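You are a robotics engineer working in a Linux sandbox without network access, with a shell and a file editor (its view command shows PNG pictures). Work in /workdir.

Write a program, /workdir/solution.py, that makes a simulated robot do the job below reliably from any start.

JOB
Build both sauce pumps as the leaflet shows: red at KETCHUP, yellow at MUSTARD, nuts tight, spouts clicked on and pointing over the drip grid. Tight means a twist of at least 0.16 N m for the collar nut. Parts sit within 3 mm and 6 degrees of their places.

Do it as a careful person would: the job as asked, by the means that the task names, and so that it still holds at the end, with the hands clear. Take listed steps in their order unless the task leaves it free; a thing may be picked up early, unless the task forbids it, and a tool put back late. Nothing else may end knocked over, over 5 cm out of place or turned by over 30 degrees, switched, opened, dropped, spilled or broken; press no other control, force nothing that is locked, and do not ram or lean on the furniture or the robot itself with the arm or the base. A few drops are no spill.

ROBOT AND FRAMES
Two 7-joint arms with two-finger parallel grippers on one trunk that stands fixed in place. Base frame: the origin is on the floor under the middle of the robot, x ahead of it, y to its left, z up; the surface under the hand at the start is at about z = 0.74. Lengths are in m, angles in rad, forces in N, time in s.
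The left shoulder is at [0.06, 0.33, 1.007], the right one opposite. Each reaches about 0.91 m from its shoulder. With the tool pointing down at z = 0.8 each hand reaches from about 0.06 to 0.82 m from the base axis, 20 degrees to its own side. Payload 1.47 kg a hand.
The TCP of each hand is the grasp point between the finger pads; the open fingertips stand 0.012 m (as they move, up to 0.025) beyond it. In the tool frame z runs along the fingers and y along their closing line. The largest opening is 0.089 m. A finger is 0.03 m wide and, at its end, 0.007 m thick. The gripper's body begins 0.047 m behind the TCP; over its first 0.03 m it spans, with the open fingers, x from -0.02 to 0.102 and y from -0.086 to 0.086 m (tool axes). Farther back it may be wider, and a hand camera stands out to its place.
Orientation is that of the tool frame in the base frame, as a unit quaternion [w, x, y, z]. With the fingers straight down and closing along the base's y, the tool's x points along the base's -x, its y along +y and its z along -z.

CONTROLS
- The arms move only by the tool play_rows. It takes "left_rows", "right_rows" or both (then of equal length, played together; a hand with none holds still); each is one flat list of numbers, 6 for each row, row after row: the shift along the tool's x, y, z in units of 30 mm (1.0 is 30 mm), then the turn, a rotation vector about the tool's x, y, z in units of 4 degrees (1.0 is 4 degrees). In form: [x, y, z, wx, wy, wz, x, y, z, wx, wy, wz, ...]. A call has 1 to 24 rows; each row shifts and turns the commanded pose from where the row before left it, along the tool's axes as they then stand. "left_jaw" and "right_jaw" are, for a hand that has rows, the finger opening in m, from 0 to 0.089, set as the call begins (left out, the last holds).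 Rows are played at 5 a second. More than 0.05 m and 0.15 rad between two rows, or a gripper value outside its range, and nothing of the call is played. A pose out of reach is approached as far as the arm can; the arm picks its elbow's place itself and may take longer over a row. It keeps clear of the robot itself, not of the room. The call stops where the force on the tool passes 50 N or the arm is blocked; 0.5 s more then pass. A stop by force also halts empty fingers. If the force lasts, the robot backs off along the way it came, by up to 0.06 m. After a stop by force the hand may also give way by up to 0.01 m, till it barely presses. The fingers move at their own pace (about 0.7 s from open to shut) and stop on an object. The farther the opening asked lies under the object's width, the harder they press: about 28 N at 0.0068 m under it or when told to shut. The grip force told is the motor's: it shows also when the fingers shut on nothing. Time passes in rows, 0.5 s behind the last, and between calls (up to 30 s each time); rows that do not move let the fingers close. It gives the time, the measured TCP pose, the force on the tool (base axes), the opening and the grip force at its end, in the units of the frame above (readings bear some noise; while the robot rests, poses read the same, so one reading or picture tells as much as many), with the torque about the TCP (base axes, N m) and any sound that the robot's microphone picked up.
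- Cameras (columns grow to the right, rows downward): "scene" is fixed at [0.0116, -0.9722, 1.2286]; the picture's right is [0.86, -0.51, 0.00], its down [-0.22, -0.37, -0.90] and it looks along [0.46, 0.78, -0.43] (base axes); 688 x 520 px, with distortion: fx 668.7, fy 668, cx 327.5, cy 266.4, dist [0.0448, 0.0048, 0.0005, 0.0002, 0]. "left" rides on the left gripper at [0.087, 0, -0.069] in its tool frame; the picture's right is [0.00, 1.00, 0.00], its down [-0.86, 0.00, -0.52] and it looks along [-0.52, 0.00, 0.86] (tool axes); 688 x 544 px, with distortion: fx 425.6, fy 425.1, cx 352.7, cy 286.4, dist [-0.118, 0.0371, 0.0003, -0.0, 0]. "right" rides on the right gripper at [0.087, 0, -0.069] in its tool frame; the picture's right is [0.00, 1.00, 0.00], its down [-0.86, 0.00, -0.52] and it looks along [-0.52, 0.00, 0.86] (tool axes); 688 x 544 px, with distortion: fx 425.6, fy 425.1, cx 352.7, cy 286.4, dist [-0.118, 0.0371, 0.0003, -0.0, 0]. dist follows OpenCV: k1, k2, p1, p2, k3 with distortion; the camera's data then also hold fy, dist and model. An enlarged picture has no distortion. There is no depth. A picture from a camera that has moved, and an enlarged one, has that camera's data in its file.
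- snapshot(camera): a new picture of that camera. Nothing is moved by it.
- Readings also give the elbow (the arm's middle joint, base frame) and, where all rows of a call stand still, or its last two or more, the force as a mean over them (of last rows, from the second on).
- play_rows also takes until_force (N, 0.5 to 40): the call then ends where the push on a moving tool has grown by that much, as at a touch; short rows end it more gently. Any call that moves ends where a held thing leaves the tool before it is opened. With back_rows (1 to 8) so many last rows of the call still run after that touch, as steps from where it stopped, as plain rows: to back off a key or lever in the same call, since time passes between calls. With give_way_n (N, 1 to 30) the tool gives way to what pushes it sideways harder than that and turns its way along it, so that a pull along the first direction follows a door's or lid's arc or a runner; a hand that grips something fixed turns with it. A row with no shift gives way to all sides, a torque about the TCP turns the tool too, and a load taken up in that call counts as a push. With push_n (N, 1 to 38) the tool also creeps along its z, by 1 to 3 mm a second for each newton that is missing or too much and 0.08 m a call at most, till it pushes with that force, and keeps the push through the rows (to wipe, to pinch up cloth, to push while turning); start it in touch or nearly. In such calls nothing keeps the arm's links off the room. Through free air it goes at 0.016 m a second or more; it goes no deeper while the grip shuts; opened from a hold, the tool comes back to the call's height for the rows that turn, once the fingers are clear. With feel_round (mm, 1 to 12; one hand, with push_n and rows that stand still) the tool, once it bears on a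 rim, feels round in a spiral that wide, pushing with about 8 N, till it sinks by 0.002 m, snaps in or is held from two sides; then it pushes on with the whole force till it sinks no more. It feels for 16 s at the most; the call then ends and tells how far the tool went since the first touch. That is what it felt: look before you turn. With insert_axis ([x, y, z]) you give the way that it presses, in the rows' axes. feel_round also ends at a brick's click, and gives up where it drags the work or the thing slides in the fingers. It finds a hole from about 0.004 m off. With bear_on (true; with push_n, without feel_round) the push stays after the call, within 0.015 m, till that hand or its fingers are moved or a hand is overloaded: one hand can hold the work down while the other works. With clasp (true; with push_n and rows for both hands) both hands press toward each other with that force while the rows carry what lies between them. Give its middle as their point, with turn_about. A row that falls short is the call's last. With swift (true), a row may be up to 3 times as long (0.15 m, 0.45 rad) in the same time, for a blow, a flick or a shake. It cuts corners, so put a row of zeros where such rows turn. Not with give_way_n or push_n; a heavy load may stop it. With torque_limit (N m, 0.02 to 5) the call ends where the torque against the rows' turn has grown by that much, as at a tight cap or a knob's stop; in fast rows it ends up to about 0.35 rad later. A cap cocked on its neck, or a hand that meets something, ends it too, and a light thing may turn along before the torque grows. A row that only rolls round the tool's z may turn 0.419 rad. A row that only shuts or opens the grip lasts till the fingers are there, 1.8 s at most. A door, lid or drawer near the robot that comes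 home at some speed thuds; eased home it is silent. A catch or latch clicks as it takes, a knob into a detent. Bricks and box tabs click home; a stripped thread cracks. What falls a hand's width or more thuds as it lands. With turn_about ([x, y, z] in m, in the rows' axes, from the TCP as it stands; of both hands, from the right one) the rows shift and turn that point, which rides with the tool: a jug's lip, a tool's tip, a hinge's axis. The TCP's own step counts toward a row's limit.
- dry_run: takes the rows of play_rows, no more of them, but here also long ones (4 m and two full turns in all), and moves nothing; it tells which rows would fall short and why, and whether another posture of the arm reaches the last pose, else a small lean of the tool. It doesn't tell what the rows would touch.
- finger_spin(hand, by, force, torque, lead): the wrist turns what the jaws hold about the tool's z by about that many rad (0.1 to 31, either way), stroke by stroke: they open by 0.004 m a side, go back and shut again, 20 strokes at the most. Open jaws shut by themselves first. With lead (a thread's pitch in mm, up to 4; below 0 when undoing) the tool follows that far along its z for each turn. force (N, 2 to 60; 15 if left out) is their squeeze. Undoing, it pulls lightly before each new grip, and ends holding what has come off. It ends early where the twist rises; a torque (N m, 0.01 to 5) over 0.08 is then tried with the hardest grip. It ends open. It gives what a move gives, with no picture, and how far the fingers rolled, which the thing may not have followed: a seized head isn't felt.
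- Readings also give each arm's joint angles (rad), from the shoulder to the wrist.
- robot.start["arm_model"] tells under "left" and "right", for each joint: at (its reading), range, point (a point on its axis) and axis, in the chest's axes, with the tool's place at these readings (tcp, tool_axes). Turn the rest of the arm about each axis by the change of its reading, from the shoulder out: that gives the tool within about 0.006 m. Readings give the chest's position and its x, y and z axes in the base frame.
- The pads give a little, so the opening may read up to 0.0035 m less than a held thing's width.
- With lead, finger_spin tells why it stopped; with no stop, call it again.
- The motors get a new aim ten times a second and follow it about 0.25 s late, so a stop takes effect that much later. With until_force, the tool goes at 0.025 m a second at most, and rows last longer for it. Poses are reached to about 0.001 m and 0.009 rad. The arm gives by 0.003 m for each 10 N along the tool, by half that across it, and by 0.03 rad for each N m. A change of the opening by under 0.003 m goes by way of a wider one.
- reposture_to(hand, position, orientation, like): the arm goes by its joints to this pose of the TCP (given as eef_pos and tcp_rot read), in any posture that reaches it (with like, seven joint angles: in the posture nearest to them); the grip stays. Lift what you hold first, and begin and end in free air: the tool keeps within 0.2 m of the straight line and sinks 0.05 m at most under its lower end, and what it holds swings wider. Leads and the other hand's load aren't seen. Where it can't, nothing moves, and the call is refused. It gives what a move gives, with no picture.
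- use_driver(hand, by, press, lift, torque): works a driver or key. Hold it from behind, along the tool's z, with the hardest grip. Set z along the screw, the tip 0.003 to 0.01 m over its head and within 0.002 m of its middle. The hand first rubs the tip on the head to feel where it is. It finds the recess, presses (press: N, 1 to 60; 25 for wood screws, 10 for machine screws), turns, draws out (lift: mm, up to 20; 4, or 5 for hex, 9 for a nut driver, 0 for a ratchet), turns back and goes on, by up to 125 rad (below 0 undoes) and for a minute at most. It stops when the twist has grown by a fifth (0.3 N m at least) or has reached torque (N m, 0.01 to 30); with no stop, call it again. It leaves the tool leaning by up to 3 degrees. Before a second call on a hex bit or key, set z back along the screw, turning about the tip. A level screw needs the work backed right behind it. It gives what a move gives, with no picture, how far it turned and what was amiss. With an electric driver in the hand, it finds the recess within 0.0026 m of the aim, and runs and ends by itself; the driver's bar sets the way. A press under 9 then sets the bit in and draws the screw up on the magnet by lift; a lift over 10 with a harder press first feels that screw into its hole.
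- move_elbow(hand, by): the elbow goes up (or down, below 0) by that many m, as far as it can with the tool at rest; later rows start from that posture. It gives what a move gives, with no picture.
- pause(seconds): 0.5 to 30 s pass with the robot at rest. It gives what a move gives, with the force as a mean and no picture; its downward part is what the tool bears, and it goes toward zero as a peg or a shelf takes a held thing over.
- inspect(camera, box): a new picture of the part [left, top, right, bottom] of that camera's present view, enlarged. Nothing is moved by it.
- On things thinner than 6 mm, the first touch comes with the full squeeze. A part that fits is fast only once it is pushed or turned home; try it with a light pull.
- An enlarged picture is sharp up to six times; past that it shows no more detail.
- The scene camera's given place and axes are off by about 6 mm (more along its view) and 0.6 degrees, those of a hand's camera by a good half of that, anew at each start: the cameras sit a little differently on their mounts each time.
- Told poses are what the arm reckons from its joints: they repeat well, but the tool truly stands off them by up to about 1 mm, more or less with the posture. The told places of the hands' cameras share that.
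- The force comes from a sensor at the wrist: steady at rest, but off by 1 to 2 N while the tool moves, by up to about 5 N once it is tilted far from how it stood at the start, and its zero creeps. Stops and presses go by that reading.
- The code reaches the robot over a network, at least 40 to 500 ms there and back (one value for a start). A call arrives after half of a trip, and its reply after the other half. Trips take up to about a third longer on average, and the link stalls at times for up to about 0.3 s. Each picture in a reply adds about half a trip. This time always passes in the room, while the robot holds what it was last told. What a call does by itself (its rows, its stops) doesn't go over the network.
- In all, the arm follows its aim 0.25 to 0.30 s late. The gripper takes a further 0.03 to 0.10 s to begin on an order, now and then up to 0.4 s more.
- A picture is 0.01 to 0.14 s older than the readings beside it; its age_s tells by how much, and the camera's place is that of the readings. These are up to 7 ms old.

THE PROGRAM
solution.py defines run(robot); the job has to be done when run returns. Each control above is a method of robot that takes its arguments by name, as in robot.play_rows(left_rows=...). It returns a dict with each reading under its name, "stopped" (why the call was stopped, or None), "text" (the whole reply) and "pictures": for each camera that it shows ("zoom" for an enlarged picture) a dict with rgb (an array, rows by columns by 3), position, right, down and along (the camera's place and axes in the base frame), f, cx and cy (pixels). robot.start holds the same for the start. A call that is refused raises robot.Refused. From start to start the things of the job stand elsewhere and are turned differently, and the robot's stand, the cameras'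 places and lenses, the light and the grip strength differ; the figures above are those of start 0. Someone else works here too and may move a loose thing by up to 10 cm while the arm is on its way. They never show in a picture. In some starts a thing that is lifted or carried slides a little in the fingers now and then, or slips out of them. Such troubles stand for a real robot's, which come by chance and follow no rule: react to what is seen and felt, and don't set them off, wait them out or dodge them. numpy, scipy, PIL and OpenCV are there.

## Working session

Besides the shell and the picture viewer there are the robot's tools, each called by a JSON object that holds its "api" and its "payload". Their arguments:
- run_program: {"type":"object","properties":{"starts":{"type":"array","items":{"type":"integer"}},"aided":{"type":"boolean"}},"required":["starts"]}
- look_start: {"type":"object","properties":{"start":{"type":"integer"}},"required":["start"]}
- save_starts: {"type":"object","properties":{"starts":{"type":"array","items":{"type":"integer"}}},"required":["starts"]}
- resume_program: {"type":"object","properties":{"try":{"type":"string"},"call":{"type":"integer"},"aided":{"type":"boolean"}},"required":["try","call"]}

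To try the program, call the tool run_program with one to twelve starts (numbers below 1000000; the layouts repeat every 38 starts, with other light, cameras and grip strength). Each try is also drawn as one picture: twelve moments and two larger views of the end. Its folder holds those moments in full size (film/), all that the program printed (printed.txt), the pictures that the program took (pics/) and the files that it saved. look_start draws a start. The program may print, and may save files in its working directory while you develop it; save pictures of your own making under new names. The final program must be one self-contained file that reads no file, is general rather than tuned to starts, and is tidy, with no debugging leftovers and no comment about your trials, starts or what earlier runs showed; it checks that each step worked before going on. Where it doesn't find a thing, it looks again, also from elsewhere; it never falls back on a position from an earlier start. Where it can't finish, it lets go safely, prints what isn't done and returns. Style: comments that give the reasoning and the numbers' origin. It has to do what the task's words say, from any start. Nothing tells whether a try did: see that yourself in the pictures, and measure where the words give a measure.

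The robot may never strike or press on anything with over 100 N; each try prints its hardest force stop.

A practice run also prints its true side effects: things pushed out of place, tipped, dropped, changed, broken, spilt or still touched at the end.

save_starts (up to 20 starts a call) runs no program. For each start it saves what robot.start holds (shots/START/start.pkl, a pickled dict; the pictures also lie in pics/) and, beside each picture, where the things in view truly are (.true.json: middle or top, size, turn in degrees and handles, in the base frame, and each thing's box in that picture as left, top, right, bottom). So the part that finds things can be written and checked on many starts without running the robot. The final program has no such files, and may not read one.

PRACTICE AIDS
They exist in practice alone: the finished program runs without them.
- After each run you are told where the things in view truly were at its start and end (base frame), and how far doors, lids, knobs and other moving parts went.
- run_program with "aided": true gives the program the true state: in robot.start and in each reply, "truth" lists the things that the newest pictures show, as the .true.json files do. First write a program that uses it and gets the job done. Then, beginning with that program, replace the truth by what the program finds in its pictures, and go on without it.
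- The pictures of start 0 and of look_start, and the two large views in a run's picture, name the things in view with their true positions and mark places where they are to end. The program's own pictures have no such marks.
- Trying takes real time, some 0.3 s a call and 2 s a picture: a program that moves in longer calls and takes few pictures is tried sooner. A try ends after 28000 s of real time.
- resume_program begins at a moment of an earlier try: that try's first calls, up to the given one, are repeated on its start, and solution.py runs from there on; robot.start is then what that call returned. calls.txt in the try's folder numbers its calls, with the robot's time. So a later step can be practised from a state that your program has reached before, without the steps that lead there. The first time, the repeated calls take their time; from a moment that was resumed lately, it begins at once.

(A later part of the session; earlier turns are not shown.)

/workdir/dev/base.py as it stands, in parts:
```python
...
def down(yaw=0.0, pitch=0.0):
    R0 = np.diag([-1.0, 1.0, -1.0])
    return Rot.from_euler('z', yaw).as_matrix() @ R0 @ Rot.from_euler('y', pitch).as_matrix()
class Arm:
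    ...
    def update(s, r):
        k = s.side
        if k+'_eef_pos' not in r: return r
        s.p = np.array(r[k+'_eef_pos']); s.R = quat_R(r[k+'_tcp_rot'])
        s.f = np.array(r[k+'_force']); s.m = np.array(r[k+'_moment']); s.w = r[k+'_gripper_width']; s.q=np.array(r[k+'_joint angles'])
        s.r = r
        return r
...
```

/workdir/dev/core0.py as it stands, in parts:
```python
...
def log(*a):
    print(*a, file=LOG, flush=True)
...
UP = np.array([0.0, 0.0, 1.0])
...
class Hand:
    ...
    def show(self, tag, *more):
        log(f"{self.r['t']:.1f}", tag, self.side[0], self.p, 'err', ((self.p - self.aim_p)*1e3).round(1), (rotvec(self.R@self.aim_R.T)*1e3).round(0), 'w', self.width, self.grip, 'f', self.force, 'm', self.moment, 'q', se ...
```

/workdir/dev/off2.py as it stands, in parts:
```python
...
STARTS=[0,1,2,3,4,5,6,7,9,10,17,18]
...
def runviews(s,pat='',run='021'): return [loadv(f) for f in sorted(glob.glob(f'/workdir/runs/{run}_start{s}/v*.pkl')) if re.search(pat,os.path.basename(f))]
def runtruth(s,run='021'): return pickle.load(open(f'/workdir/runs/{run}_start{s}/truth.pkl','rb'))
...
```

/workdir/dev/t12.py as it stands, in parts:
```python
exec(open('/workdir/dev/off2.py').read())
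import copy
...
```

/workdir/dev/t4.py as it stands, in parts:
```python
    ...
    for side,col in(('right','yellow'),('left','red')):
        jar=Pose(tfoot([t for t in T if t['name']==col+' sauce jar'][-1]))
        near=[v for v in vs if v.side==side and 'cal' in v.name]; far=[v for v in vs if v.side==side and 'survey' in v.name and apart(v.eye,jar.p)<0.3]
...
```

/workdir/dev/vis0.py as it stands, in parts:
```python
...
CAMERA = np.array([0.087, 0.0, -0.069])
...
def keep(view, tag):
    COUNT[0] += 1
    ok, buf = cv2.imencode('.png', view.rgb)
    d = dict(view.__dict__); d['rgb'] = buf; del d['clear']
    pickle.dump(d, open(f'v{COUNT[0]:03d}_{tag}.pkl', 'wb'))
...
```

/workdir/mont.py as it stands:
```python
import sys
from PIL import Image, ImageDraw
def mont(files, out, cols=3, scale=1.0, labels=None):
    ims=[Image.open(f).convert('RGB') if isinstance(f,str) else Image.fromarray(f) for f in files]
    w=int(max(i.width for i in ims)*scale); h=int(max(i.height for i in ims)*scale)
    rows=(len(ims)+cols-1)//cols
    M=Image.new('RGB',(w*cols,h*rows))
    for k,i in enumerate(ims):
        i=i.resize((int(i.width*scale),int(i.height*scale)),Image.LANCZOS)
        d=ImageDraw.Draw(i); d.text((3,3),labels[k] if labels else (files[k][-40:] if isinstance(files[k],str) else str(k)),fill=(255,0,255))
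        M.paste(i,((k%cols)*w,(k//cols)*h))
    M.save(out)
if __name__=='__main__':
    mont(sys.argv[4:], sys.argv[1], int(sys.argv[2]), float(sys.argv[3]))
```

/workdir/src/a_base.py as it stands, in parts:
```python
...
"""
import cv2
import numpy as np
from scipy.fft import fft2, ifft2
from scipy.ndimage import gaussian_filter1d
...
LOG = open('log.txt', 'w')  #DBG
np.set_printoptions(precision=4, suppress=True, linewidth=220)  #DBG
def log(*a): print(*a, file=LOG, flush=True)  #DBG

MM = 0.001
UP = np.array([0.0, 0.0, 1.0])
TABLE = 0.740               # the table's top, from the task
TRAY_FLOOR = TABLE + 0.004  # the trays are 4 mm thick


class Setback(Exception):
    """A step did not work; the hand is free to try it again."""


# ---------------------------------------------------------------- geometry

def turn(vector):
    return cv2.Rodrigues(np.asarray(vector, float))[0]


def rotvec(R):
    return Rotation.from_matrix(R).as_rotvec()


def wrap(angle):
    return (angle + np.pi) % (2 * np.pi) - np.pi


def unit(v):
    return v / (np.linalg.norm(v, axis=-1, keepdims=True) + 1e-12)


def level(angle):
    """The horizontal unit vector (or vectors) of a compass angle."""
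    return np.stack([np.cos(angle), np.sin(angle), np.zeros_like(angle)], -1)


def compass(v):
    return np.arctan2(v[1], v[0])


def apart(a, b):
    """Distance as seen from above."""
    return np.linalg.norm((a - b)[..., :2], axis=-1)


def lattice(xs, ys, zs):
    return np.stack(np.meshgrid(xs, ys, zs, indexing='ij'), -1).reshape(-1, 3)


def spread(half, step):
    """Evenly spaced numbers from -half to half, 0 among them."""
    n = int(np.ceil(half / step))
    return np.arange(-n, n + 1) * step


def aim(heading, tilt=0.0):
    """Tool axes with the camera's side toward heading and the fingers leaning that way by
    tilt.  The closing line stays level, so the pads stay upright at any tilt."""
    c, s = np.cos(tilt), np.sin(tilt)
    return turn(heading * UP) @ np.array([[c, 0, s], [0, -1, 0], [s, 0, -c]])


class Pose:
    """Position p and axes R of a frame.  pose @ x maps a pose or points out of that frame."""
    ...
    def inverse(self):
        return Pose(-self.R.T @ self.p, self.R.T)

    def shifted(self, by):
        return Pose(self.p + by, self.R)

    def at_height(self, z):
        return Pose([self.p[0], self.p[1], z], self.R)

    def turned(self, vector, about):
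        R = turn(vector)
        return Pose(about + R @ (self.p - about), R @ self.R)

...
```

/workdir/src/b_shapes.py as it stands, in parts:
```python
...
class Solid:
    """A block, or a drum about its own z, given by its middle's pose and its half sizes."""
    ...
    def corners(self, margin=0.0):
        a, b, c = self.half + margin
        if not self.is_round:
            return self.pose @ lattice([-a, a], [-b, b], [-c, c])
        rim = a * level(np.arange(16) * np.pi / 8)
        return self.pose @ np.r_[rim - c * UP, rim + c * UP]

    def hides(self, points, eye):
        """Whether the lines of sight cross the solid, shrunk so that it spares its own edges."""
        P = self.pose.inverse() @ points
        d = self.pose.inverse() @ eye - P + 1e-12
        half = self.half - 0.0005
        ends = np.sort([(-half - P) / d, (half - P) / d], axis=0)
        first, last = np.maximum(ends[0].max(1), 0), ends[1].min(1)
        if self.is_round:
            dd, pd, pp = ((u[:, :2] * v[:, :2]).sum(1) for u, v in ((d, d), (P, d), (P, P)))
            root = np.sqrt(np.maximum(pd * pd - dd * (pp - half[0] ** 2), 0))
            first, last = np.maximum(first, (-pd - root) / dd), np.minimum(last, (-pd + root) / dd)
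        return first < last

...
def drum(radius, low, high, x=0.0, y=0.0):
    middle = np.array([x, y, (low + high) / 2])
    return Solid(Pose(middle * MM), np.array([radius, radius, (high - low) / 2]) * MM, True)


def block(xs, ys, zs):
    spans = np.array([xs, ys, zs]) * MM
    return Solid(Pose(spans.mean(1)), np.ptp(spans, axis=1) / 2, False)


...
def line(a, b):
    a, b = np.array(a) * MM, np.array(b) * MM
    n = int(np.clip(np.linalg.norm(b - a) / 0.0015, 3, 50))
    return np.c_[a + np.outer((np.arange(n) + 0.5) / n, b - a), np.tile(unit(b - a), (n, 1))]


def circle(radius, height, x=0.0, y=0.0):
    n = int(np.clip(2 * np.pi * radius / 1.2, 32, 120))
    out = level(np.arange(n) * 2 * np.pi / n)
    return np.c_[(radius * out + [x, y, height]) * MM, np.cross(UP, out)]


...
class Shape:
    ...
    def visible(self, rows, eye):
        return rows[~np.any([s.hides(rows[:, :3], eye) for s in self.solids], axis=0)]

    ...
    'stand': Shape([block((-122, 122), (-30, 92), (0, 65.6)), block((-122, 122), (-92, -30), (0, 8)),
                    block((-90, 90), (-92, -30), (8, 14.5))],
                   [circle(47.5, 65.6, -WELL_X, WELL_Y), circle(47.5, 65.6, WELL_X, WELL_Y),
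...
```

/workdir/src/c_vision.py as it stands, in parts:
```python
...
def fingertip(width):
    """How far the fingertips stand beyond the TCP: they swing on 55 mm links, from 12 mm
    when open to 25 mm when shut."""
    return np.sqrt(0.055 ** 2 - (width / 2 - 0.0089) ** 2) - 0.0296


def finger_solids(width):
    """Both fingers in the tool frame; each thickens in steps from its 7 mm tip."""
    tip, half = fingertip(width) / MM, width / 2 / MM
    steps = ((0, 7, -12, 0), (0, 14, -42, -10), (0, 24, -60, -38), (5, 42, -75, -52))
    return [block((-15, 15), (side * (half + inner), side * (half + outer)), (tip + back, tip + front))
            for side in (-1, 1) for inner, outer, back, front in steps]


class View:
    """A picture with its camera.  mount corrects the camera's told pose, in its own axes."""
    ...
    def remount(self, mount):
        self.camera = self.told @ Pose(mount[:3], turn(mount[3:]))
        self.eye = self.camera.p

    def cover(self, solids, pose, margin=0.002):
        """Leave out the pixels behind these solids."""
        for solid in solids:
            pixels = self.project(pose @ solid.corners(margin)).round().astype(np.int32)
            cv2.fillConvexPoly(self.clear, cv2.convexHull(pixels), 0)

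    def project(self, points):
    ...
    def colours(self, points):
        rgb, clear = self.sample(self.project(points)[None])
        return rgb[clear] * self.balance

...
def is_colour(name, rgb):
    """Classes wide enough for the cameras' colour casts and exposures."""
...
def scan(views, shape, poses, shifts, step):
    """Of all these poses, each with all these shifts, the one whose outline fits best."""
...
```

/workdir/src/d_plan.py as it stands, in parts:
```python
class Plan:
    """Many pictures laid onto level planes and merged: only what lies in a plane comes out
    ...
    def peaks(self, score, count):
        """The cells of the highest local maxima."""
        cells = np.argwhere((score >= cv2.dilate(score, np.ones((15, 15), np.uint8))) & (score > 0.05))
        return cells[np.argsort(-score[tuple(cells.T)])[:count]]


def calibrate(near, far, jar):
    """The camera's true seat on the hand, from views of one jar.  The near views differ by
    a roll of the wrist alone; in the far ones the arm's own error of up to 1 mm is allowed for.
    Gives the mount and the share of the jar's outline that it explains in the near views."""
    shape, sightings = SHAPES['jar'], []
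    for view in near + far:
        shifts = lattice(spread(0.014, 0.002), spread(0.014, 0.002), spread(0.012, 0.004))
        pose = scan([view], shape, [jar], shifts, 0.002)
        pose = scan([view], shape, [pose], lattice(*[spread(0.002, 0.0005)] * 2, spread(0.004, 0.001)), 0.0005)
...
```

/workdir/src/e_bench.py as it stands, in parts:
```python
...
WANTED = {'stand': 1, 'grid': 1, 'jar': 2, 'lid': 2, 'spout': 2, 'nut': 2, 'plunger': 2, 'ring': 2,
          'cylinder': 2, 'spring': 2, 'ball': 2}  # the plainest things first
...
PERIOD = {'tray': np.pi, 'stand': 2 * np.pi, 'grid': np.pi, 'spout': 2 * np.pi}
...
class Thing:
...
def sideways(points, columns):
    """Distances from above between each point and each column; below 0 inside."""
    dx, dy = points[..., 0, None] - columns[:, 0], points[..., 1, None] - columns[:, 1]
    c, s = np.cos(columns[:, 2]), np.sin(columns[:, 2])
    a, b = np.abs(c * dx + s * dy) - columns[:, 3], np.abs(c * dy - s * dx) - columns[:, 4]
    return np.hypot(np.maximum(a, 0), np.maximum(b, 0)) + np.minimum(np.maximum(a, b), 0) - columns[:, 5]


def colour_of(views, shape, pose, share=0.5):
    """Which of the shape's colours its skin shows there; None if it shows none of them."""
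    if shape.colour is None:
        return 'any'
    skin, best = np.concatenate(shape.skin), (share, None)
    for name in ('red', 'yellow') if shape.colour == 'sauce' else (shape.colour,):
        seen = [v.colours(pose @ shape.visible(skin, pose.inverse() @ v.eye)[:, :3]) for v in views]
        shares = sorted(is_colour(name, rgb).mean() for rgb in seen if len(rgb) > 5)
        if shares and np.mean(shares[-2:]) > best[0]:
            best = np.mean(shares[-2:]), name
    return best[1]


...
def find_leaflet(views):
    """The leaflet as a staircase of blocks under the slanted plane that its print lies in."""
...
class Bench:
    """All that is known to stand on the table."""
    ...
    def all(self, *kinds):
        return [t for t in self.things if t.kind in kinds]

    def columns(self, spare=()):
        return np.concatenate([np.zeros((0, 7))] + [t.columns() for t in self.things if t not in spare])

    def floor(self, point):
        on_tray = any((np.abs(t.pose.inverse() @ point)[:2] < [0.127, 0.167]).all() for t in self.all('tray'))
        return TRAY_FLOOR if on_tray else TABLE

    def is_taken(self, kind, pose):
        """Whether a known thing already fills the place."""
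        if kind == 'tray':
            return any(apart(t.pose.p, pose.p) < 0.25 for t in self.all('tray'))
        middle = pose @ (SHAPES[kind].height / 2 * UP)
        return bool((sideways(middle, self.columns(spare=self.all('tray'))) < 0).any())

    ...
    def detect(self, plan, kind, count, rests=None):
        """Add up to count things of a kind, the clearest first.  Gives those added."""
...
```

View /workdir/v/m.png

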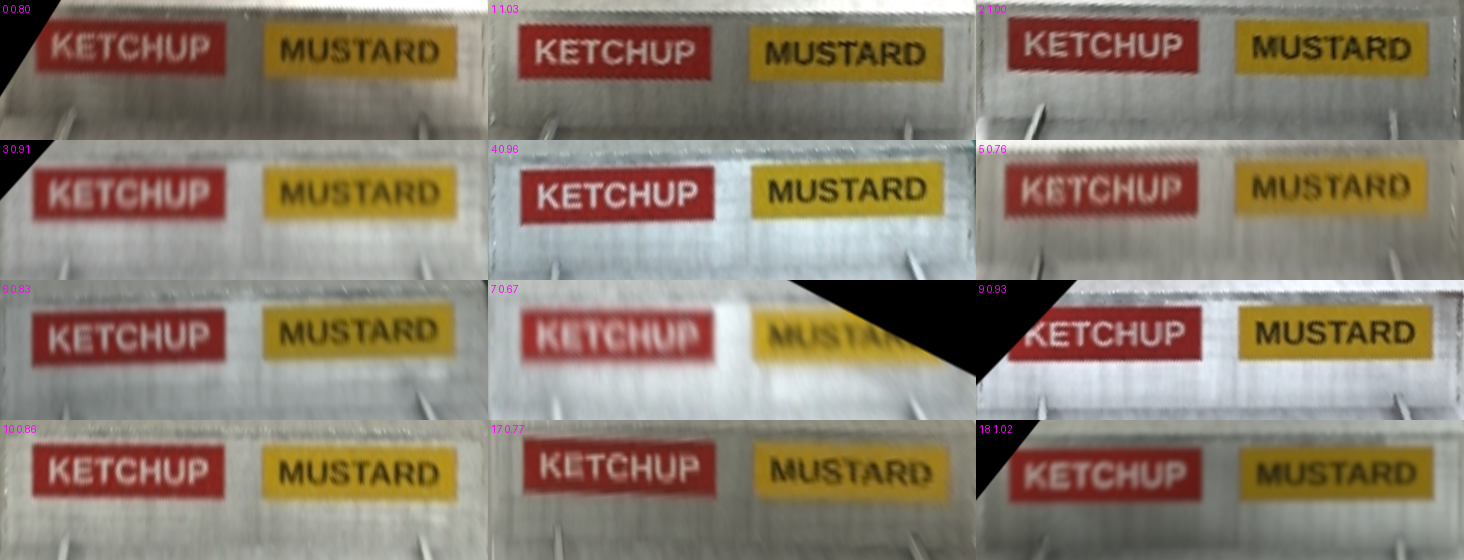

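```bash
cd /workdir; df -h . | tail -1; ls runs/021_start0/pics | head -8; head -8 runs/021_start0/calls.txt | cut -c1-150; cat runs/021_start0/pics/$(ls runs/021_start0/pics | grep json | head -1) | cut -c1-500
python3 - <<'E'
s=open('/workdir/src/b_shapes.py').read()
s=s.replace('''    def hides(self, points, eye):''','''    def cloud(self):
        """Points on its surface, about 12 mm apart."""
        points = lattice(*[np.linspace(-h, h, int(h / 0.006) + 2) for h in self.half])
        points = points[(np.abs(points) >= self.half - 1e-9).any(1)]
        if self.is_round:
            points[:, :2] *= self.half[0] / np.maximum(np.hypot(points[:, :1], points[:, 1:2]), self.half[0])
        return self.pose @ points

    def hides(self, points, eye):''')
open('/workdir/src/b_shapes.py','w').write(s)
E
cat > src/f_hand.py <<'E'


# ---------------------------------------------------------------- the hands

# Palm, body, motor, camera, its bracket and the wrist, in the tool frame; from the task's
# figures and from pictures of one hand taken by the other.
GRIPPER = [block((-22, 22), (-53, 53), (-77, -47)), block((-34, 34), (-52, 52), (-150, -77)),
           block((-60, -28), (-22, 22), (-124, -78)), block((68, 104), (-22, 22), (-92, -47)),
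           block((35, 80), (-12, 12), (-130, -80)), drum(50, -290, -150)]
UPPER_ARM, FOREARM, WRIST, WRIST_OFFSET = 0.298, 0.350, 0.2468, 0.076  # from the arm model
REACH = UPPER_ARM + FOREARM - 0.010  # a straight arm follows its rows badly
MAX_ROLL = 2.75                      # the last joint stops at 3.05 rad


def between(a, b, step=0.04):
    """Poses along the straight way from a to b, each within one row's limit of the last."""
    spin = rotvec(b.R @ a.R.T)
    count = int(max(np.linalg.norm(b.p - a.p) / step, np.linalg.norm(spin) / 0.13)) + 1
    return [Pose(a.p + (b.p - a.p) * s, turn(spin * s) @ a.R) for s in np.arange(1, count + 1) / count]


class Hand:
    """One arm with its gripper and its camera.  All moves start from the measured pose."""

    def __init__(self, robot, side):
        self.robot, self.side = robot, side
        model, chest = robot.start['arm_model'][side], np.array(robot.start['chest position'])
        self.model_joints, self.limits = np.array(model['at']), np.array(model['range'])
        self.model_pose = Pose(model['tcp'] + chest, np.array(model['tool_axes']).T)
        self.pivots, self.axes = model['point'] + chest, np.array(model['axis'])
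        self.shoulder = self.pivots[0]
        self.thing = self.hold = None  # what it holds, and that thing's pose in the tool frame
        self.read(robot.start)
        self.mount = np.zeros(6)
        self.lens = View(robot.start['pictures'][side], self.mount)
        self.camera_seat = self.pose.inverse() @ self.lens.told

    def read(self, reply):
        position, quaternion, force, moment, self.width, joints = (reply[f'{self.side}_{name}'] for name in (
            'eef_pos', 'tcp_rot', 'force', 'moment', 'gripper_width', 'joint angles'))
        self.pose = Pose(position, Rotation.from_quat(np.roll(quaternion, -1)).as_matrix())
        self.force, self.moment, self.joints = np.array(force), np.array(moment), np.array(joints)
        self.stopped, self.text = reply.get('stopped'), reply.get('text', '')

    def call(self, control, **arguments):
        try:
            reply = getattr(self.robot, control)(**arguments)
        except self.robot.Refused as refusal:
            CALLS[0] += 1; log('REFUSED', control, refusal)  #DBG
            raise Setback(f'the {self.side} arm refused a move: {refusal}') from refusal
        self.read(reply)
        trace(self, control, arguments, reply)  #DBG
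        if self.thing and self.width < 0.5 * GRIPS[self.thing.kind].width * MM:
            raise Setback(f'the {self.thing} slipped out of the fingers')
        return reply

    # What the arm can do.

    def forward(self, joints):
        """The tool's pose, and the joints' pivots and axes, at these joint angles."""
        moved, pivots, axes = Pose(), [], []
        for pivot, axis, angle in zip(self.pivots, self.axes, joints - self.model_joints):
            pivots.append(moved @ pivot)
            axes.append(moved.R @ axis)
            moved = moved @ Pose().turned(axis * angle, pivot)
        return moved @ self.model_pose, np.array(pivots), np.array(axes)

    def bearing(self, point):
        return compass(point - self.shoulder)

    def roll(self, pose):
        """About where the last joint stands in that pose."""
        return wrap(self.bearing(pose @ (-WRIST * UP)) - pose.yaw)

    def wrist(self, pose):
        """Where the forearm ends: beside the tool's axis, on the shoulder's side."""
        point, axis = pose @ (-WRIST * UP), pose.R[:, 2]
        back = self.shoulder - point
        return point + WRIST_OFFSET * unit(back - (back @ axis) * axis)

    def stretch(self, pose):
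        return np.linalg.norm(self.wrist(pose) - self.shoulder)

    def reaches(self, pose):
        ahead = pose @ (-WRIST * UP) - self.shoulder
        return (self.stretch(pose) < REACH and abs(self.roll(pose)) < MAX_ROLL
                and np.hypot(ahead[0], ahead[1]) > 0.2 and ahead[0] > 0.1)  # nearer, the elbow is fully bent

    def drawn_in(self, pose):
        """The pose, moved toward the shoulder as far as the arm's reach demands."""
        for _ in range(3):
            pose = pose.shifted(-max(self.stretch(pose) - REACH, 0) * level(self.bearing(self.wrist(pose))))
        return pose

    def posture(self, pose):
        """Joint angles for a pose, with the elbow straight up; None if there are none."""
        sense, free = self.axes[0, 2], [0, 1, 3, 4, 5, 6]
        joints = np.array([sense * self.bearing(self.wrist(pose)), 0, 0, 2.0, 0, 1.1, sense * self.roll(pose)])
        for _ in range(40):
            now, pivots, axes = self.forward(joints)
            miss = np.r_[pose.p - now.p, 0.3 * rotvec(pose.R @ now.R.T)]
            if np.linalg.norm(miss) < 2e-4:
                return joints if (np.abs(joints - self.limits.mean(1)) < np.ptp(self.limits, axis=1) / 2).all() else None
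            J = np.c_[np.cross(axes, now.p - pivots), 0.3 * axes][free].T
            change = J.T @ np.linalg.solve(J @ J.T + 1e-4 * np.eye(6), miss)
            joints[free] += change / max(1.0, np.abs(change).max() / 0.4)
        return None

    def forearm(self, pose):
        """Points along the underside of the forearm, which is about 0.1 m thick."""
        wrist = self.wrist(pose)
        back, length = unit(self.shoulder - wrist), np.linalg.norm(self.shoulder - wrist)
        cosine = min((FOREARM ** 2 + length ** 2 - UPPER_ARM ** 2) / (2 * FOREARM * length), 1.0)
        side = unit(np.cross(back, UP))
        along = turn(np.arccos(cosine) * side) @ back
        belly = [0.055 * (np.sin(a) * side - np.cos(a) * UP) for a in np.linspace(-1.5, 1.5, 7)]
        return (wrist + np.arange(-0.03, 0.25, 0.02)[:, None, None] * along + belly).reshape(-1, 3)

    # Moves.

    def follow(self, poses, jaw=None, still=1, **options):
        """Play the poses as rows, then so many rows at rest."""
        steps = [a.inverse() @ b for a, b in zip([self.pose] + poses, poses)]
        rows = [np.r_[s.p / 0.03, rotvec(s.R) / np.radians(4)] for s in steps] + [np.zeros(6)] * still
        if jaw is not None:
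            options[f'{self.side}_jaw'] = float(jaw)
        for first in range(0, len(rows), 24):
            self.call('play_rows', **{f'{self.side}_rows': np.ravel(rows[first:first + 24]).tolist()}, **options)
            if self.stopped:
                break

    def move(self, pose, jaw=None):
        """A straight move through free air."""
        self.follow([self.drawn_in(p) for p in between(self.pose, pose)], jaw)
        if self.stopped:
            raise Setback(f'the {self.side} hand was stopped: {self.stopped}')

    def settle(self, pose):
        """The arm lands up to 1 mm off; a second, short move takes most of that out."""
        if np.linalg.norm(self.pose.p - pose.p) > 0.0004:
            self.move(pose)

    def lower(self, z, force=4.0):
        """Straight down to that height, or to a touch.  The force reads up to 2 N off in motion."""
        self.follow(between(self.pose, self.pose.at_height(z), 0.005), until_force=force)
        return bool(self.stopped)

    def swing(self, pose):
        joints = self.posture(pose)
        if joints is None:
            raise Setback(f'the {self.side} arm has no posture for its way')
        self.call('reposture_to', hand=self.side, position=pose.p.tolist(), like=joints.tolist(),
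                  orientation=np.roll(Rotation.from_matrix(pose.R).as_quat(), 1).tolist())
        if self.stopped:
            raise Setback(f'the {self.side} hand was stopped: {self.stopped}')

    def set_jaw(self, opening):
        self.follow([], opening, still=4)

    # Pictures.

    def lens_at(self, pose):
        """The camera as it would stand with the tool in that pose."""
        self.lens.told = pose @ self.camera_seat
        self.lens.remount(self.mount)
        return self.lens

    def look(self, points=None):
        """A picture; enlarged round these points if there are any."""
        self.call('pause', seconds=0.5)  # a picture may be 0.14 s older than its camera's pose
        if points is None:
            picture = self.call('snapshot', camera=self.side)['pictures'][self.side]
        else:
            size, pixels = np.array(self.lens.rgb.shape[1::-1]), self.lens_at(self.pose).project(points)
            low, high = np.clip([pixels.min(0), pixels.max(0)], 0, size)
            half = size / 2 * np.clip(((high - low) / size).max(), 1 / 6, 1)  # sharp up to six times
            middle = np.clip((low + high) / 2, half, size - half)
            box = [int(round(b)) for b in np.r_[middle - half, middle + half]]
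            picture = self.call('inspect', camera=self.side, box=box)['pictures']['zoom']
        view = View(picture, self.mount)
        view.cover(finger_solids(self.width), self.pose)
        keep(self, view, picture)  #DBG
        return view
E
```

```text
/dev/vda        252G  2.3G   79G   3% /
000_left.json
000_left.png
000_right.json
000_right.png
000_scene.json
000_scene.png
005_right.json
005_right.png
1 4.3 s reposture_to
2 8.3 s reposture_to
3 9.7 s pause
4 10.0 s snapshot
5 12.2 s reposture_to
6 13.6 s pause
7 13.9 s snapshot
8 16.7 s reposture_to
{"position": [0.3437, 0.2829, 1.0747], "right": [-0.0006, 1.0, -0.002], "down": [0.8561, 0.0017, 0.5167], "along": [0.5167, -0.0014, -0.8561], "f": 425.6, "cx": 352.7, "cy": 286.4, "fy": 425.1, "dist": [-0.118, 0.0371, 0.0003, -0.0, 0], "model": "radial", "age_s": 0.098}
```

```bash
cd /workdir; python3 - <<'E'
s=open('src/a_base.py').read()
s=s.replace('''import cv2
import numpy as np
''','''from collections import namedtuple
from copy import copy

import cv2
import numpy as np
''')
s=s.replace('''def log(*a): print(*a, file=LOG, flush=True)  #DBG
''','''def log(*a): print(*a, file=LOG, flush=True)  #DBG
CALLS, TRUTH, SHOTS = [0], [], []  #DBG
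def trace(H, control, arguments, r):  #DBG
    CALLS[0] += 1  #DBG
    if 'truth' in r: TRUTH[:] = r['truth']  #DBG
    more = [l[:110] for l in r['text'].split('\\n') if l and not l.startswith(('left_', 'right_', 'chest', 't:')) and 'joints allow' not in l and 'picture' not in l]  #DBG
    opts = {k: (len(v) // 6 if k.endswith('rows') else np.round(v, 4).tolist()) for k, v in arguments.items() if k not in ('hand', 'position', 'orientation', 'like', 'camera', 'box', 'seconds', 'insert_axis')}  #DBG
    if control not in ('pause', 'snapshot', 'inspect') or more: log(f"    c{CALLS[0]} {r['t']:.1f} {H.side[0]} {control[:4]}", ' '.join(f"{k.split('_')[-1]}={v}" for k, v in opts.items()), H.pose, f'w{H.width*1e3:.1f} f', H.force.round(1), f'mz{H.moment[2]:.2f} q3={H.joints[2]:.1f} q7={H.joints[6]:.1f}', *more)  #DBG
def keep(H, view, picture):  #DBG
    view.number = CALLS[0]; SHOTS.append(dict(call=CALLS[0], side=H.side, mount=H.mount.copy(), tool=(H.pose.p, H.pose.R, H.width), truth=list(TRUTH)))  #DBG
    pickle.dump(SHOTS, open('shots.pkl', 'wb'))  #DBG
def note(**k):  #DBG
    SHOTS[-1].update({a: (b.p, b.R) if isinstance(b, Pose) else b for a, b in k.items()}); pickle.dump(SHOTS, open('shots.pkl', 'wb'))  #DBG
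def versus(thing, pose=None):  #DBG
    pose = pose or thing.pose; c = pose @ ((thing.shape.corners.min(0) + thing.shape.corners.max(0)) / 2)  #DBG
    T = [t for t in TRUTH if {'lid': 'pump lid', 'ring': 'portion'}.get(thing.kind, thing.kind) in t['name']]  #DBG
    if not T: return ''  #DBG
    t = min(T, key=lambda t: np.linalg.norm(t['centre'] - c))  #DBG
    return f"TRUTH {((t['centre'] - c) * 1e3).round(1)} y{t['yaw']:.0f} t{t.get('tilt', 0):.0f}"  #DBG
''')
open('src/a_base.py','w').write(s)
s=open('src/b_shapes.py').read()
s=s.replace('''                    block((-90, 90), (-92, -30), (8, 14.5))],''','''                    block((-90, 90), (-92, -89), (8, 14.5))]
                   + [block((k * 87, k * 90), (-92, -30), (8, 14.5)) for k in (-1, 1)],''')
open('src/b_shapes.py','w').write(s)
s=open('src/e_bench.py').read()
s=s.replace('''    def is_taken(self''','''    def as_seen(self, thing, focus):
        """The thing's shape, cut down to its edges near a point and screened by its neighbours."""
        shape, inward = copy(thing.shape), thing.pose.inverse()
        shape.edges = [rows[apart(thing.pose @ rows[:, :3], focus) < 0.1] for rows in shape.edges]
        shape.solids = shape.solids + [Solid(inward @ t.pose @ s.pose, s.half, s.is_round)
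                                       for t in self.things if t is not thing for s in t.shape.solids
                                       if apart(t.pose @ s.pose.p, focus) < 0.08 + s.half[:2].max()]
        return shape

    def is_taken(self''')
s=s.replace('''def colour_of(''','''def gap(points, columns):
    """How near the points come to the columns, up to 30 mm."""
    middle = points.mean(0)
    columns = columns[(columns[:, 6] > points[:, 2].min() - 0.03)
                      & (sideways(middle, columns) < apart(points, middle).max() + 0.03)]
    points = points[points[:, 2] < columns[:, 6].max(initial=0) + 0.03]
    distances = np.hypot(np.maximum(sideways(points, columns), 0), np.maximum(points[:, 2:] - columns[:, 6], 0))
    return distances.min(initial=0.03)


def colour_of(''')
open('src/e_bench.py','w').write(s)
E
cat > src/g_planner.py <<'E'


# ---------------------------------------------------------------- choosing grips

# tips: the fingertips' height over the part's foot; width: what the jaws read on it;
# openings: to get round it, the roomiest first; shift: how far a leaning hand takes it
# toward the fingers' low corner; lean: the most it may be inserted with; headings, offsets:
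# the hand's turn on the part, and the part's axis along the closing line.
Grip = namedtuple('Grip', 'tips width openings shift lean headings offsets', defaults=(11, 0.6, (0.0,), (0,)))
GRIPS = {
    'grid': Grip(9, 32, (35,), 5, 0.45, (np.pi / 2,)),     # by its three middle slats
    'jar': Grip(78, 5.7, (30, 18), 4, 0.3, (0.0,), (-45, 45)),  # by its wall: it is wider than the jaws
    'lid': Grip(12, 46, (58, 52)),                         # by its neck
    'cylinder': Grip(99.5, 32, (44, 38)),                  # above its flange
    'ball': Grip(2, 16, (28, 22), 12.5),
    'spring': Grip(35, 22.5, (34, 29)),
    'plunger': Grip(80, 12, (28, 20)),
    'nut': Grip(3, 43.5, (56, 50)),
    'ring': Grip(2, 22, (34, 28)),
    'spout': Grip(4, 34, (46, 40), 11, 0.45, (0.0, np.pi)),  # with its tube between the fingers
}
TILTS = (0.0, 0.15, -0.15, 0.3, -0.3, 0.45, -0.45, 0.6, -0.6, 0.75, 0.9)
BODY = np.concatenate([solid.cloud() for solid in GRIPPER])

# A place is a part's pose with how far the hand must rise straight up from it.  A route takes
# a part between two places in one grasp (the tool's pose in the part's frame), spun at each.
Place = namedtuple('Place', 'pose rise')
Route = namedtuple('Route', 'cost hand grasp opening first_spin last_spin')


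def spun(angle):
    return Pose(R=turn(angle * UP))


def grasps(kind, tilt):
    """The ways to hold an upright part at this tilt, as (cost, grasp, opening)."""
    grip = GRIPS[kind]
    off_centre = (0, -8, 8) if grip.shift > 8 else (0,)
    for shift in (-np.sign(tilt) * grip.shift,) if tilt else off_centre:
        height = grip.tips + (15 + shift * np.sign(tilt)) * abs(np.sin(tilt))  # the finger is 30 mm wide
        for heading in grip.headings:
            for offset in grip.offsets:
                R = aim(heading, tilt)
                grasp = Pose(height * MM * UP - R @ [shift * MM, offset * MM, fingertip(grip.width * MM)], R)
                for narrower, opening in enumerate(grip.openings):
                    yield abs(tilt) + 2 * tilt ** 2 + 0.03 * abs(shift) + 0.7 * narrower, grasp, opening * MM


class Planner:
    """Finds poses in which an arm reaches and touches nothing.  Things count as upright
    columns, so where the hand has room it also has room to come straight down."""

    def __init__(self, bench, hands):
        self.bench, self.hands = bench, hands

    def room(self, hand, opening, at=None):
        """Gives a function: how near the hand, and what it holds, comes to anything in a pose.
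        Working at a thing, the fingers are meant to be near that and the stack that bears it."""
        things = [t for t in self.bench.things if t is not hand.thing]
        tips = [solid.cloud() for solid in finger_solids(opening)]
        if at:
            things = [t for t in things if t.kind != at.kind or apart(t.pose.p, at.pose.p) > 0.005] + [at]
            near = [t for t in things if t.kind in GRIPS and apart(t.pose.p, at.pose.p) < 0.012]
        else:
            near = []
            tips += [hand.hold @ solid.cloud() for solid in hand.thing.shape.solids] if hand.thing else []
        tips, table = np.concatenate(tips), [[0, 0, 0, 9, 9, 0, TABLE]]
        columns = np.concatenate([table] + [t.columns() for t in things])
        others = np.concatenate([np.zeros((0, 7)) if at else table] + [t.columns() for t in things if t not in near])

        def measure(pose):
            fingers = gap(pose @ tips, others)
            return fingers and min(fingers, gap(pose @ BODY, columns), gap(hand.forearm(pose), columns))
        return measure

    def best_spin(self, hand, thing, place, grasp, opening, limit=np.inf):
        """The cheapest turn of a grasp about the part's axis, as (cost, spin)."""
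        period = PERIOD.get(thing.kind, np.pi / 12) if place.rise is not None else np.pi / 12
        options = []
        for spin in np.arange(0, 2 * np.pi - 0.01, period):
            pose = place.pose @ spun(spin) @ grasp
            top = pose.shifted((place.rise or 0.04) * UP)
            if hand.reaches(pose) and hand.reaches(top):
                stretch = max(hand.stretch(pose), hand.stretch(top))
                options.append((0.1 * abs(hand.roll(pose)) + 15 * max(stretch - 0.59, 0), spin, pose))
        best, room = (limit, None), None
        for cost, spin, pose in sorted(options, key=lambda o: o[0]):
            if cost >= best[0]:
                break
            room = room or self.room(hand, opening, Thing(thing.kind, place.pose @ spun(spin)))
            free = room(pose)
            cost += 3 * max(1 - free / 0.012, 0) ** 2
            if free > 0.003 and cost < best[0] and hand.posture(pose) is not None:
                best = cost, spin
        return best

    def route(self, thing, start, end, lean=1.0, hands=None):
        """The cheapest route between two places (or from one, with end None); None if none is."""
        ways = [(*way, hand) for tilt in TILTS if abs(tilt) <= lean for way in grasps(thing.kind, tilt)
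                for hand in hands or self.hands]
        best = None
        for cost, grasp, opening, hand in sorted(ways, key=lambda w: w[0]):
            limit, spins = best.cost if best else np.inf, []
            for place in (start, end):
                more, spin = self.best_spin(hand, thing, place, grasp, opening, limit - cost) if place else (0, 0)
                cost, spins = cost + more, spins + [spin]
                if spin is None:
                    break
            else:
                best = Route(cost, hand, grasp, opening, *spins)
        return best

    def spots(self, thing, toward):
        """Free places to set a thing down, the handiest first.  All that lies between the
        things on the table is table too."""
        feet = [t.pose @ t.shape.corners for t in self.bench.all('tray', 'stand')] + [[t.pose.p] for t in self.bench.things]
        hull = cv2.convexHull(np.concatenate(feet)[:, :2].astype(np.float32))
        points = lattice(np.arange(0.25, 0.85, 0.02), np.arange(-0.6, 0.6, 0.02), [TABLE])
        size = apart(thing.shape.corners, np.zeros(3)).max()
        points = points[[cv2.pointPolygonTest(hull, tuple(p[:2]), True) > size + 0.01 for p in points]]
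        columns = self.bench.columns(spare=[thing])
        free = sideways(points, columns) - size
        elbow_room = free[:, columns[:, 6] > TABLE + 0.03].min(1, initial=0.08)
        cost = apart(points, thing.pose.p) + apart(points, toward) - 4 * elbow_room - 4 * free.min(1, initial=0.025)
        chosen = []
        for i in np.argsort(cost):
            if free[i].min() > 0.01 and all(apart(points[i], other) > 0.05 for other in chosen):
                chosen.append(points[i])
                yield Place(Pose(points[i]).at_height(self.bench.floor(points[i])), None)
E
```

```text
(no output)
```

```bash
cd /workdir; python3 - <<'E'
s=open('src/g_planner.py').read()
s=s.replace("Place = namedtuple('Place', 'pose rise')","Place = namedtuple('Place', 'pose rise', defaults=(0.04,))")
s=s.replace('''        period = PERIOD.get(thing.kind, np.pi / 12) if place.rise is not None else np.pi / 12
        options = []
        for spin in np.arange(0, 2 * np.pi - 0.01, period):
            pose = place.pose @ spun(spin) @ grasp
            top = pose.shifted((place.rise or 0.04) * UP)
''','''        options = []
        for spin in np.arange(0, 2 * np.pi - 0.01, PERIOD.get(thing.kind, np.pi / 12)):
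            pose = place.pose @ spun(spin) @ grasp
            top = pose.shifted(place.rise * UP)
''')
a=s.index('        size = apart(thing.shape.corners')
s=s[:a]+'''        points = points[[cv2.pointPolygonTest(hull, tuple(p[:2]), True) > thing.shape.radius + 0.015 for p in points]]
        columns, cloud = self.bench.columns(spare=[thing]), np.concatenate([s.cloud() for s in thing.shape.solids])
        free = sideways(points, columns) - thing.shape.radius
        elbow_room = free[:, columns[:, 6] > TABLE + 0.03].min(1, initial=0.08)
        cost = apart(points, thing.pose.p) + apart(points, toward) - 4 * elbow_room - 4 * free.min(1, initial=0.025)
        chosen = []
        for i in np.argsort(cost):
            if free[i].min() > 0.01 and all(apart(points[i], other) > 0.05 for other in chosen):
                chosen.append(points[i])
                for yaw in np.arange(0, PERIOD.get(thing.kind, 0.1), np.pi / 4):
                    pose = Pose(points[i]).at_height(self.bench.floor(points[i])) @ spun(yaw)
                    if sideways(pose @ cloud, columns).min() > 0.008:
                        yield Place(pose)

    def relay(self, thing, end, lean):
        """A spot and the route to it, from where the part can go on to its end."""
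        best = None
        for count, spot in enumerate(self.spots(thing, end.pose.p)):
            first = self.route(thing, Place(thing.pose), spot)
            second = first and self.route(thing, spot, end, lean)
            if second and (not best or first.cost + second.cost < best[0]):
                best = first.cost + second.cost, spot, first
            if count > (8 if best else 40):
                break
        return best
'''
s=s.replace('''            things = [t for t in things if t.kind != at.kind or apart(t.pose.p, at.pose.p) > 0.005] + [at]
''','''            things = [t for t in things if t is not part] + [at]
''')
s=s.replace('''    def room(self, hand, opening, at=None):''','''    def room(self, hand, opening, part=None, place=None):''')
s=s.replace('''        if at:
''','''        at = part and Thing(part.kind, place)
        if at:
''')
s=s.replace("self.room(hand, opening, Thing(thing.kind, place.pose @ spun(spin)))","self.room(hand, opening, thing, place.pose)")
open('src/g_planner.py','w').write(s)
E
cat > src/h_work.py <<'E'


# ---------------------------------------------------------------- getting about and looking

class Worker:
    """Moves the hands over the bench, and keeps what is known of the bench up to date."""

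    def __init__(self, robot):
        self.hands = [Hand(robot, 'right'), Hand(robot, 'left')]
        self.bench = Bench()
        self.planner = Planner(self.bench, self.hands)
        self.parked = []

    def park(self, hand):
        """High up at its own side, out of the other arm's way."""
        if hand not in self.parked:
            side = np.sign(hand.shoulder[1])
            self.travel(hand, Pose([0.27, 0.58 * side, 1.13], aim(0.9 * side)))
            self.parked.append(hand)

    def go(self, hand, goal, jaw=None):
        """To a pose in free air, once the other hand is out of the way."""
        for other in self.hands:
            if other is not hand:
                self.park(other)
        self.parked = [other for other in self.parked if other is not hand]
        self.travel(hand, goal, jaw)

    def travel(self, hand, goal, jaw=None):
        """Straight if the way is short and clear; else up, over everything by the joints, and down."""
        room, way = self.planner.room(hand, max(hand.width, jaw or 0)), between(hand.pose, goal, 0.015)
        short = apart(hand.pose.p, goal.p) < 0.15 and abs(hand.roll(goal) - hand.roll(hand.pose)) < 0.7
        if not short or min(map(room, way)) < min(room(hand.pose), room(goal), 0.015) - 0.002:
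            for z in np.arange(min(hand.pose.p[2], goal.p[2]), 1.3, 0.025):
                start, end = (hand.drawn_in(p.at_height(max(z, p.p[2]))) for p in (hand.pose, goal))
                first, last = hand.posture(start), hand.posture(end)
                first = hand.joints if first is None else first
                if last is not None and all(room(hand.forward(first + s * (last - first))[0]) > 0.028
                                            for s in np.linspace(0, 1, 25)):
                    break
            else:
                raise Setback(f'the {hand.side} hand finds no clear way')
            if start.p[2] > hand.pose.p[2] + 0.002:
                hand.move(start)
            hand.swing(end)
        if np.linalg.norm(hand.pose.p - goal.p) > 0.003 or short or jaw:
            hand.move(goal, jaw)

    def overlook(self, hand, x, y, height):
        """A whole picture with the camera about that high over a point of the table."""
        room = self.planner.room(hand, hand.width)
        for z in np.arange(TABLE + height, 1.3, 0.04):
            eye = np.array([x, y, z])
            for tilt in (CAMERA_TILT, 0.35, 0.15):  # near the shoulder the wrist needs the room
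                R = aim(hand.bearing(eye), tilt)
                pose = hand.drawn_in(Pose(eye - R @ CAMERA, R)).shifted(-0.001 * level(hand.bearing(eye)))
                if hand.reaches(pose) and room(pose) > 0.028:
                    self.go(hand, pose)
                    return [hand.look()]
        return []

    def survey(self, hand, height=0.45, rows=3):
        """Overlapping pictures of the hand's half of the table.  From 0.45 m the fingers
        clear everything, the leaflet included, and every spot shows in two or more."""
        ys = (-0.62, -0.14) if hand.side == 'right' else (0.5, 0.06)
        xs, views = np.linspace(0.36, 0.76, rows), []
        for column, y in enumerate(np.linspace(*ys, rows)):
            for x in xs[::-1] if column % 2 else xs:
                views += self.overlook(hand, x, y, height)
        return views

    def calibrate(self, hand, views):
        """Look down on the nearest jar from four sides, by rolling the wrist."""
        for jar in sorted(sight_jars(views), key=lambda pose: apart(pose.p, hand.shoulder))[:2]:
            bearing, top, near = hand.bearing(jar.p), jar.p + SHAPES['jar'].height * UP, []
            for tilt in np.arange(0, 0.7, 0.05):
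                lean = turn(tilt * np.cross(level(bearing), UP))
                poses = [Pose(top + 0.1 * lean @ UP, lean @ aim(bearing + k * np.pi / 4)) for k in (-3, -1, 1, 3)]
                if hand.stretch(poses[0]) < REACH - 0.008:
                    break
            above = poses[0].shifted(0.12 * UP - 0.06 * level(bearing))
            self.go(hand, above)
            for pose in poses:
                hand.move(pose)
                near.append(hand.look())
            hand.move(Pose(above.p, hand.pose.R))
            around = np.concatenate([view.colours(jar @ SHAPES['jar'].visible(circle(52, 0), view.eye - jar.p)[:, :3])
                                     for view in near])
            jar = jar.at_height(TRAY_FLOOR if is_colour('teal', around).mean() > 0.45 else TABLE)
            far = [view for view in views if len(view.colours(top[None])) and apart(view.eye, top) < 0.3]
            mount, quality = calibrate(near, far, jar)
            log('calibrated', hand.side, jar, (mount * 1e3).round(2), round(quality, 2))  #DBG
            if quality > 0.8:
                hand.mount = mount
                for view in views:
                    view.remount(mount)
                return True
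        return False

    def take_stock(self):
        """Survey the table with both hands, calibrate their cameras and find all things."""
        views = []
        for hand in self.hands:
            for _ in range(3):
                own = self.survey(hand)
                self.bench.things = list(filter(None, [find_leaflet(views + own)]))
                if self.calibrate(hand, own):
                    break
            else:
                raise Setback(f'the {hand.side} camera could not be calibrated on a jar')
            views += own
        self.bench.things = list(filter(None, [find_leaflet(views)]))
        self.recognise(views, ['tray', *WANTED])
        return views

    def recognise(self, views, kinds):
        """Add the missing things of these kinds that the views show."""
        eyes = np.array([view.eye for view in views])
        corners = eyes.min(0) - 0.2, eyes.max(0) + 0.2
        coarse, fine = Plan(views, *corners, 0.0024), Plan(views, *corners, 0.0012)
        for kind in kinds:
            count = WANTED.get(kind, 2) - len(self.bench.all(kind))
            if count > 0:
                for thing in self.bench.detect(coarse if kind in ('tray', 'stand', 'grid', 'jar') else fine, kind, count):
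                    log('found', thing, thing.pose, versus(thing))  #DBG

    def search(self, near=None):
        """Look for what is missing: round where it was last, then everywhere, then from lower."""
        if near is not None:
            hand = min(self.hands, key=lambda h: apart(h.shoulder, near) + 0.15 * (h in self.parked))
            spots = near + 0.1 * level(hand.bearing(near) + np.array([1, 3, 5, 7]) * np.pi / 4)
            self.recognise(sum((self.overlook(hand, x, y, 0.3) for x, y, _ in spots), []), WANTED)
        for height, rows in ((0.45, 3), (0.3, 4)):
            if self.bench.missing():
                self.recognise(sum((self.survey(hand, height, rows) for hand in self.hands), []), WANTED)

    def vantage(self, hand, R, focus, shape, pose):
        """A pose, with the axes R if it can be, from which most of a shape shows, from near by."""
        room, options = self.planner.room(hand, hand.width), []
        screens = finger_solids(hand.width)
        if hand.thing:
            screens += [Solid(hand.hold @ s.pose, s.half + 0.002, s.is_round) for s in hand.thing.shape.solids]
        whole = sum(map(len, shape.edges)) or 80
        for handicap, axes in ((0.0, R), (0.25, aim(hand.bearing(focus), 0.4))):
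            for ahead, _, distance in lattice([0.0, 0.02, 0.045], [0], [0.07, 0.1, 0.13, 0.17, 0.22]):
                tool = Pose(focus - axes @ [ahead, 0, distance], axes)
                if hand.reaches(tool) and room(tool) > 0.015:
                    lens = hand.lens_at(tool)
                    points = shape.outline(pose, lens.eye)[:, :3]
                    pixels = lens.project(points)
                    shown = ((pixels > 15) & (pixels < np.array(lens.rgb.shape[1::-1]) - 15)).all(1)
                    for screen in screens:
                        shown &= ~screen.hides(tool.inverse() @ points, CAMERA)
                    options.append((shown.sum() / whole - 1.5 * distance - handicap, tool))
        if not options:
            raise Setback(f'the {hand.side} hand has no room to look')
        return max(options, key=lambda option: option[0])[1]

    def measure(self, hand, thing, R, focus=None, leeway=None):
        """Look at a thing from close by and update its pose.  Tells whether it was there."""
        focus = thing.pose @ (thing.shape.height * UP) if focus is None else focus
        shape = self.bench.as_seen(thing, focus)
        self.go(hand, self.vantage(hand, R, focus, shape, thing.pose))
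        outline = shape.outline(thing.pose, hand.lens_at(hand.pose).eye)[:, :3]
        view = hand.look((outline[:, None] + lattice([-0.01, 0.01], [-0.01, 0.01], [0])).reshape(-1, 3))
        if hand.thing:
            view.cover(hand.thing.shape.solids, hand.pose @ hand.hold, 0.004)
        pose = thing.pose
        for half, step in ((0.0075, 0.0015), (0.0016, 0.0004)):
            yaws = spread(half / 0.08, step / 0.08) if thing.kind in PERIOD else [0.0]
            shifts = lattice(spread(half, step), spread(half, step), [0])
            pose = scan([view], shape, [pose.turned(yaw * UP, focus) for yaw in yaws], shifts, step)
        leeway = leeway or [0.01, 0.01, 0, 0, 0, 0.1 * (thing.kind in PERIOD)]
        pose, (share,) = fit([view], shape, pose, leeway, Pose(focus))
        colour = colour_of([view], shape, pose, 0.3)
        log(f'  measure {thing} c{view.number} share {share:.2f} {colour}', pose, 'moved', ((pose.p - thing.pose.p) * 1e3).round(1), versus(thing, pose)); note(kind=thing.kind, pose=pose, before=thing.pose, what='measure', share=share)  #DBG
        if share < 0.45 or not colour or thing.colour not in (None, colour):
            return False
        thing.pose = pose
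        return True

    def gauge(self, hand):
        """Where the held part sits between the fingers: it can slide and pitch on the pads."""
        thing, grip = hand.thing, GRIPS[hand.thing.kind]
        pose = hand.pose @ hand.hold
        view = hand.look(np.concatenate([pose @ solid.corners(0.006) for solid in thing.shape.solids]))
        pivot = Pose(pose @ ((grip.tips + 6) * MM * UP), hand.pose.R)
        for half, step in ((0.008, 0.001), (0.0012, 0.0003)):
            pitches = spread(half * 20, step * 30) if thing.kind != 'ball' else [0.0]
            shifts = lattice(spread(half, step), [0], spread(half, step)) @ pivot.R.T
            pose = scan([view], thing.shape, [pose.turned(a * pivot.R[:, 1], pivot.p) for a in pitches], shifts, step)
        loose = 0.05 * (thing.kind != 'ball')
        pose, (share,) = fit([view], thing.shape, pose, [0.005, 0.001, 0.005, loose, loose, 0.1 * (thing.kind in PERIOD)], pivot)
        change = hand.pose.inverse() @ pose @ hand.hold.inverse()
        log(f'  gauge {thing} c{view.number} share {share:.2f} foot', (((hand.pose.inverse() @ pose).p - hand.hold.p) * 1e3).round(1), 'grip', ((change @ (hand.pose.inverse() @ pivot.p) - hand.pose.inverse() @ pivot.p) * 1e3).round(1), 'turn', np.degrees(rotvec(change.R)).round(1), 'fit', versus(thing, pose), 'dead', versus(thing, hand.pose @ hand.hold)); note(kind=thing.kind, pose=pose, before=hand.pose @ hand.hold, what='gauge', share=share)  #DBG
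        return hand.pose.inverse() @ pose, share
E
python3 - <<'E'
s=open('/workdir/src/d_plan.py').read()
s=s.replace('''def calibrate(near''','''def sight_jars(views):
    """Where single pictures show a jar of each colour best; good to about 8 mm."""
    shape, best = SHAPES['jar'], {}
    for view in views:
        plan = Plan([view], view.eye - 0.25, view.eye + 0.25, 0.0024)
        score = plan.score(shape, Pose([0, 0, TABLE + 0.002]))
        for cell in plan.peaks(score, 3):
            pose = Pose(plan.point(cell, TABLE + 0.002))
            colour, merit = colour_of([view], shape, pose, 0.4), score[tuple(cell)] - apart(pose.p, view.eye)
            if colour and merit > best.get(colour, (0.1,))[0]:
                best[colour] = merit, pose
    log('jars', best)  #DBG
    return [pose for _, pose in best.values()]


def calibrate(near''')
open('/workdir/src/d_plan.py','w').write(s)
s=open('/workdir/src/e_bench.py').read()
s=s.replace('''    def columns(self, spare=()):''','''    def missing(self):
        return [kind for kind, count in WANTED.items() if len(self.all(kind)) < count]

    def columns(self, spare=()):''')
open('/workdir/src/e_bench.py','w').write(s)
E
cat > dev/t13.py <<'E'
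exec(open('/workdir/dev/off2.py').read())
for s in STARTS:
    T=runtruth(s); vs=runviews(s,'survey'); out=[]
    for side in ('right','left'):
        buf=[]; log=lambda *a: buf.append(a[1])
        J=sight_jars([v for v in vs if v.side==side])
        out.append([(c,round(m,2),round(min(apart(np.array(t['centre']),p.p) for t in T if c+' sauce jar' in t['name'])*1e3)) for c,(m,p) in buf[0].items()])
    print(s,str(out).replace('np.float64',''))
E
python3 dev/t13.py
```

```text
0 [[('yellow', (0.71), 4)], [('red', (0.74), 4)]]
1 [[('yellow', (0.94), 5), ('red', (0.35), 2)], [('red', (0.93), 6)]]
2 [[('yellow', (0.82), 4)], [('red', (0.8), 6)]]
3 [[('yellow', (0.69), 4)], [('red', (0.79), 4)]]
4 [[('yellow', (0.87), 6)], [('red', (0.9), 5)]]
5 [[('yellow', (0.79), 3)], [('red', (0.76), 5)]]
6 [[('yellow', (0.89), 5), ('red', (0.27), 9)], [('red', (0.87), 4)]]
7 [[('yellow', (0.86), 2)], [('red', (0.84), 4)]]
9 [[('yellow', (0.82), 6)], [('red', (0.87), 2)]]
10 [[('yellow', (0.84), 7)], [('red', (0.89), 5)]]
17 [[('yellow', (0.82), 2)], [('red', (0.92), 2)]]
18 [[('yellow', (0.83), 2)], [('red', (0.87), 1)]]
```

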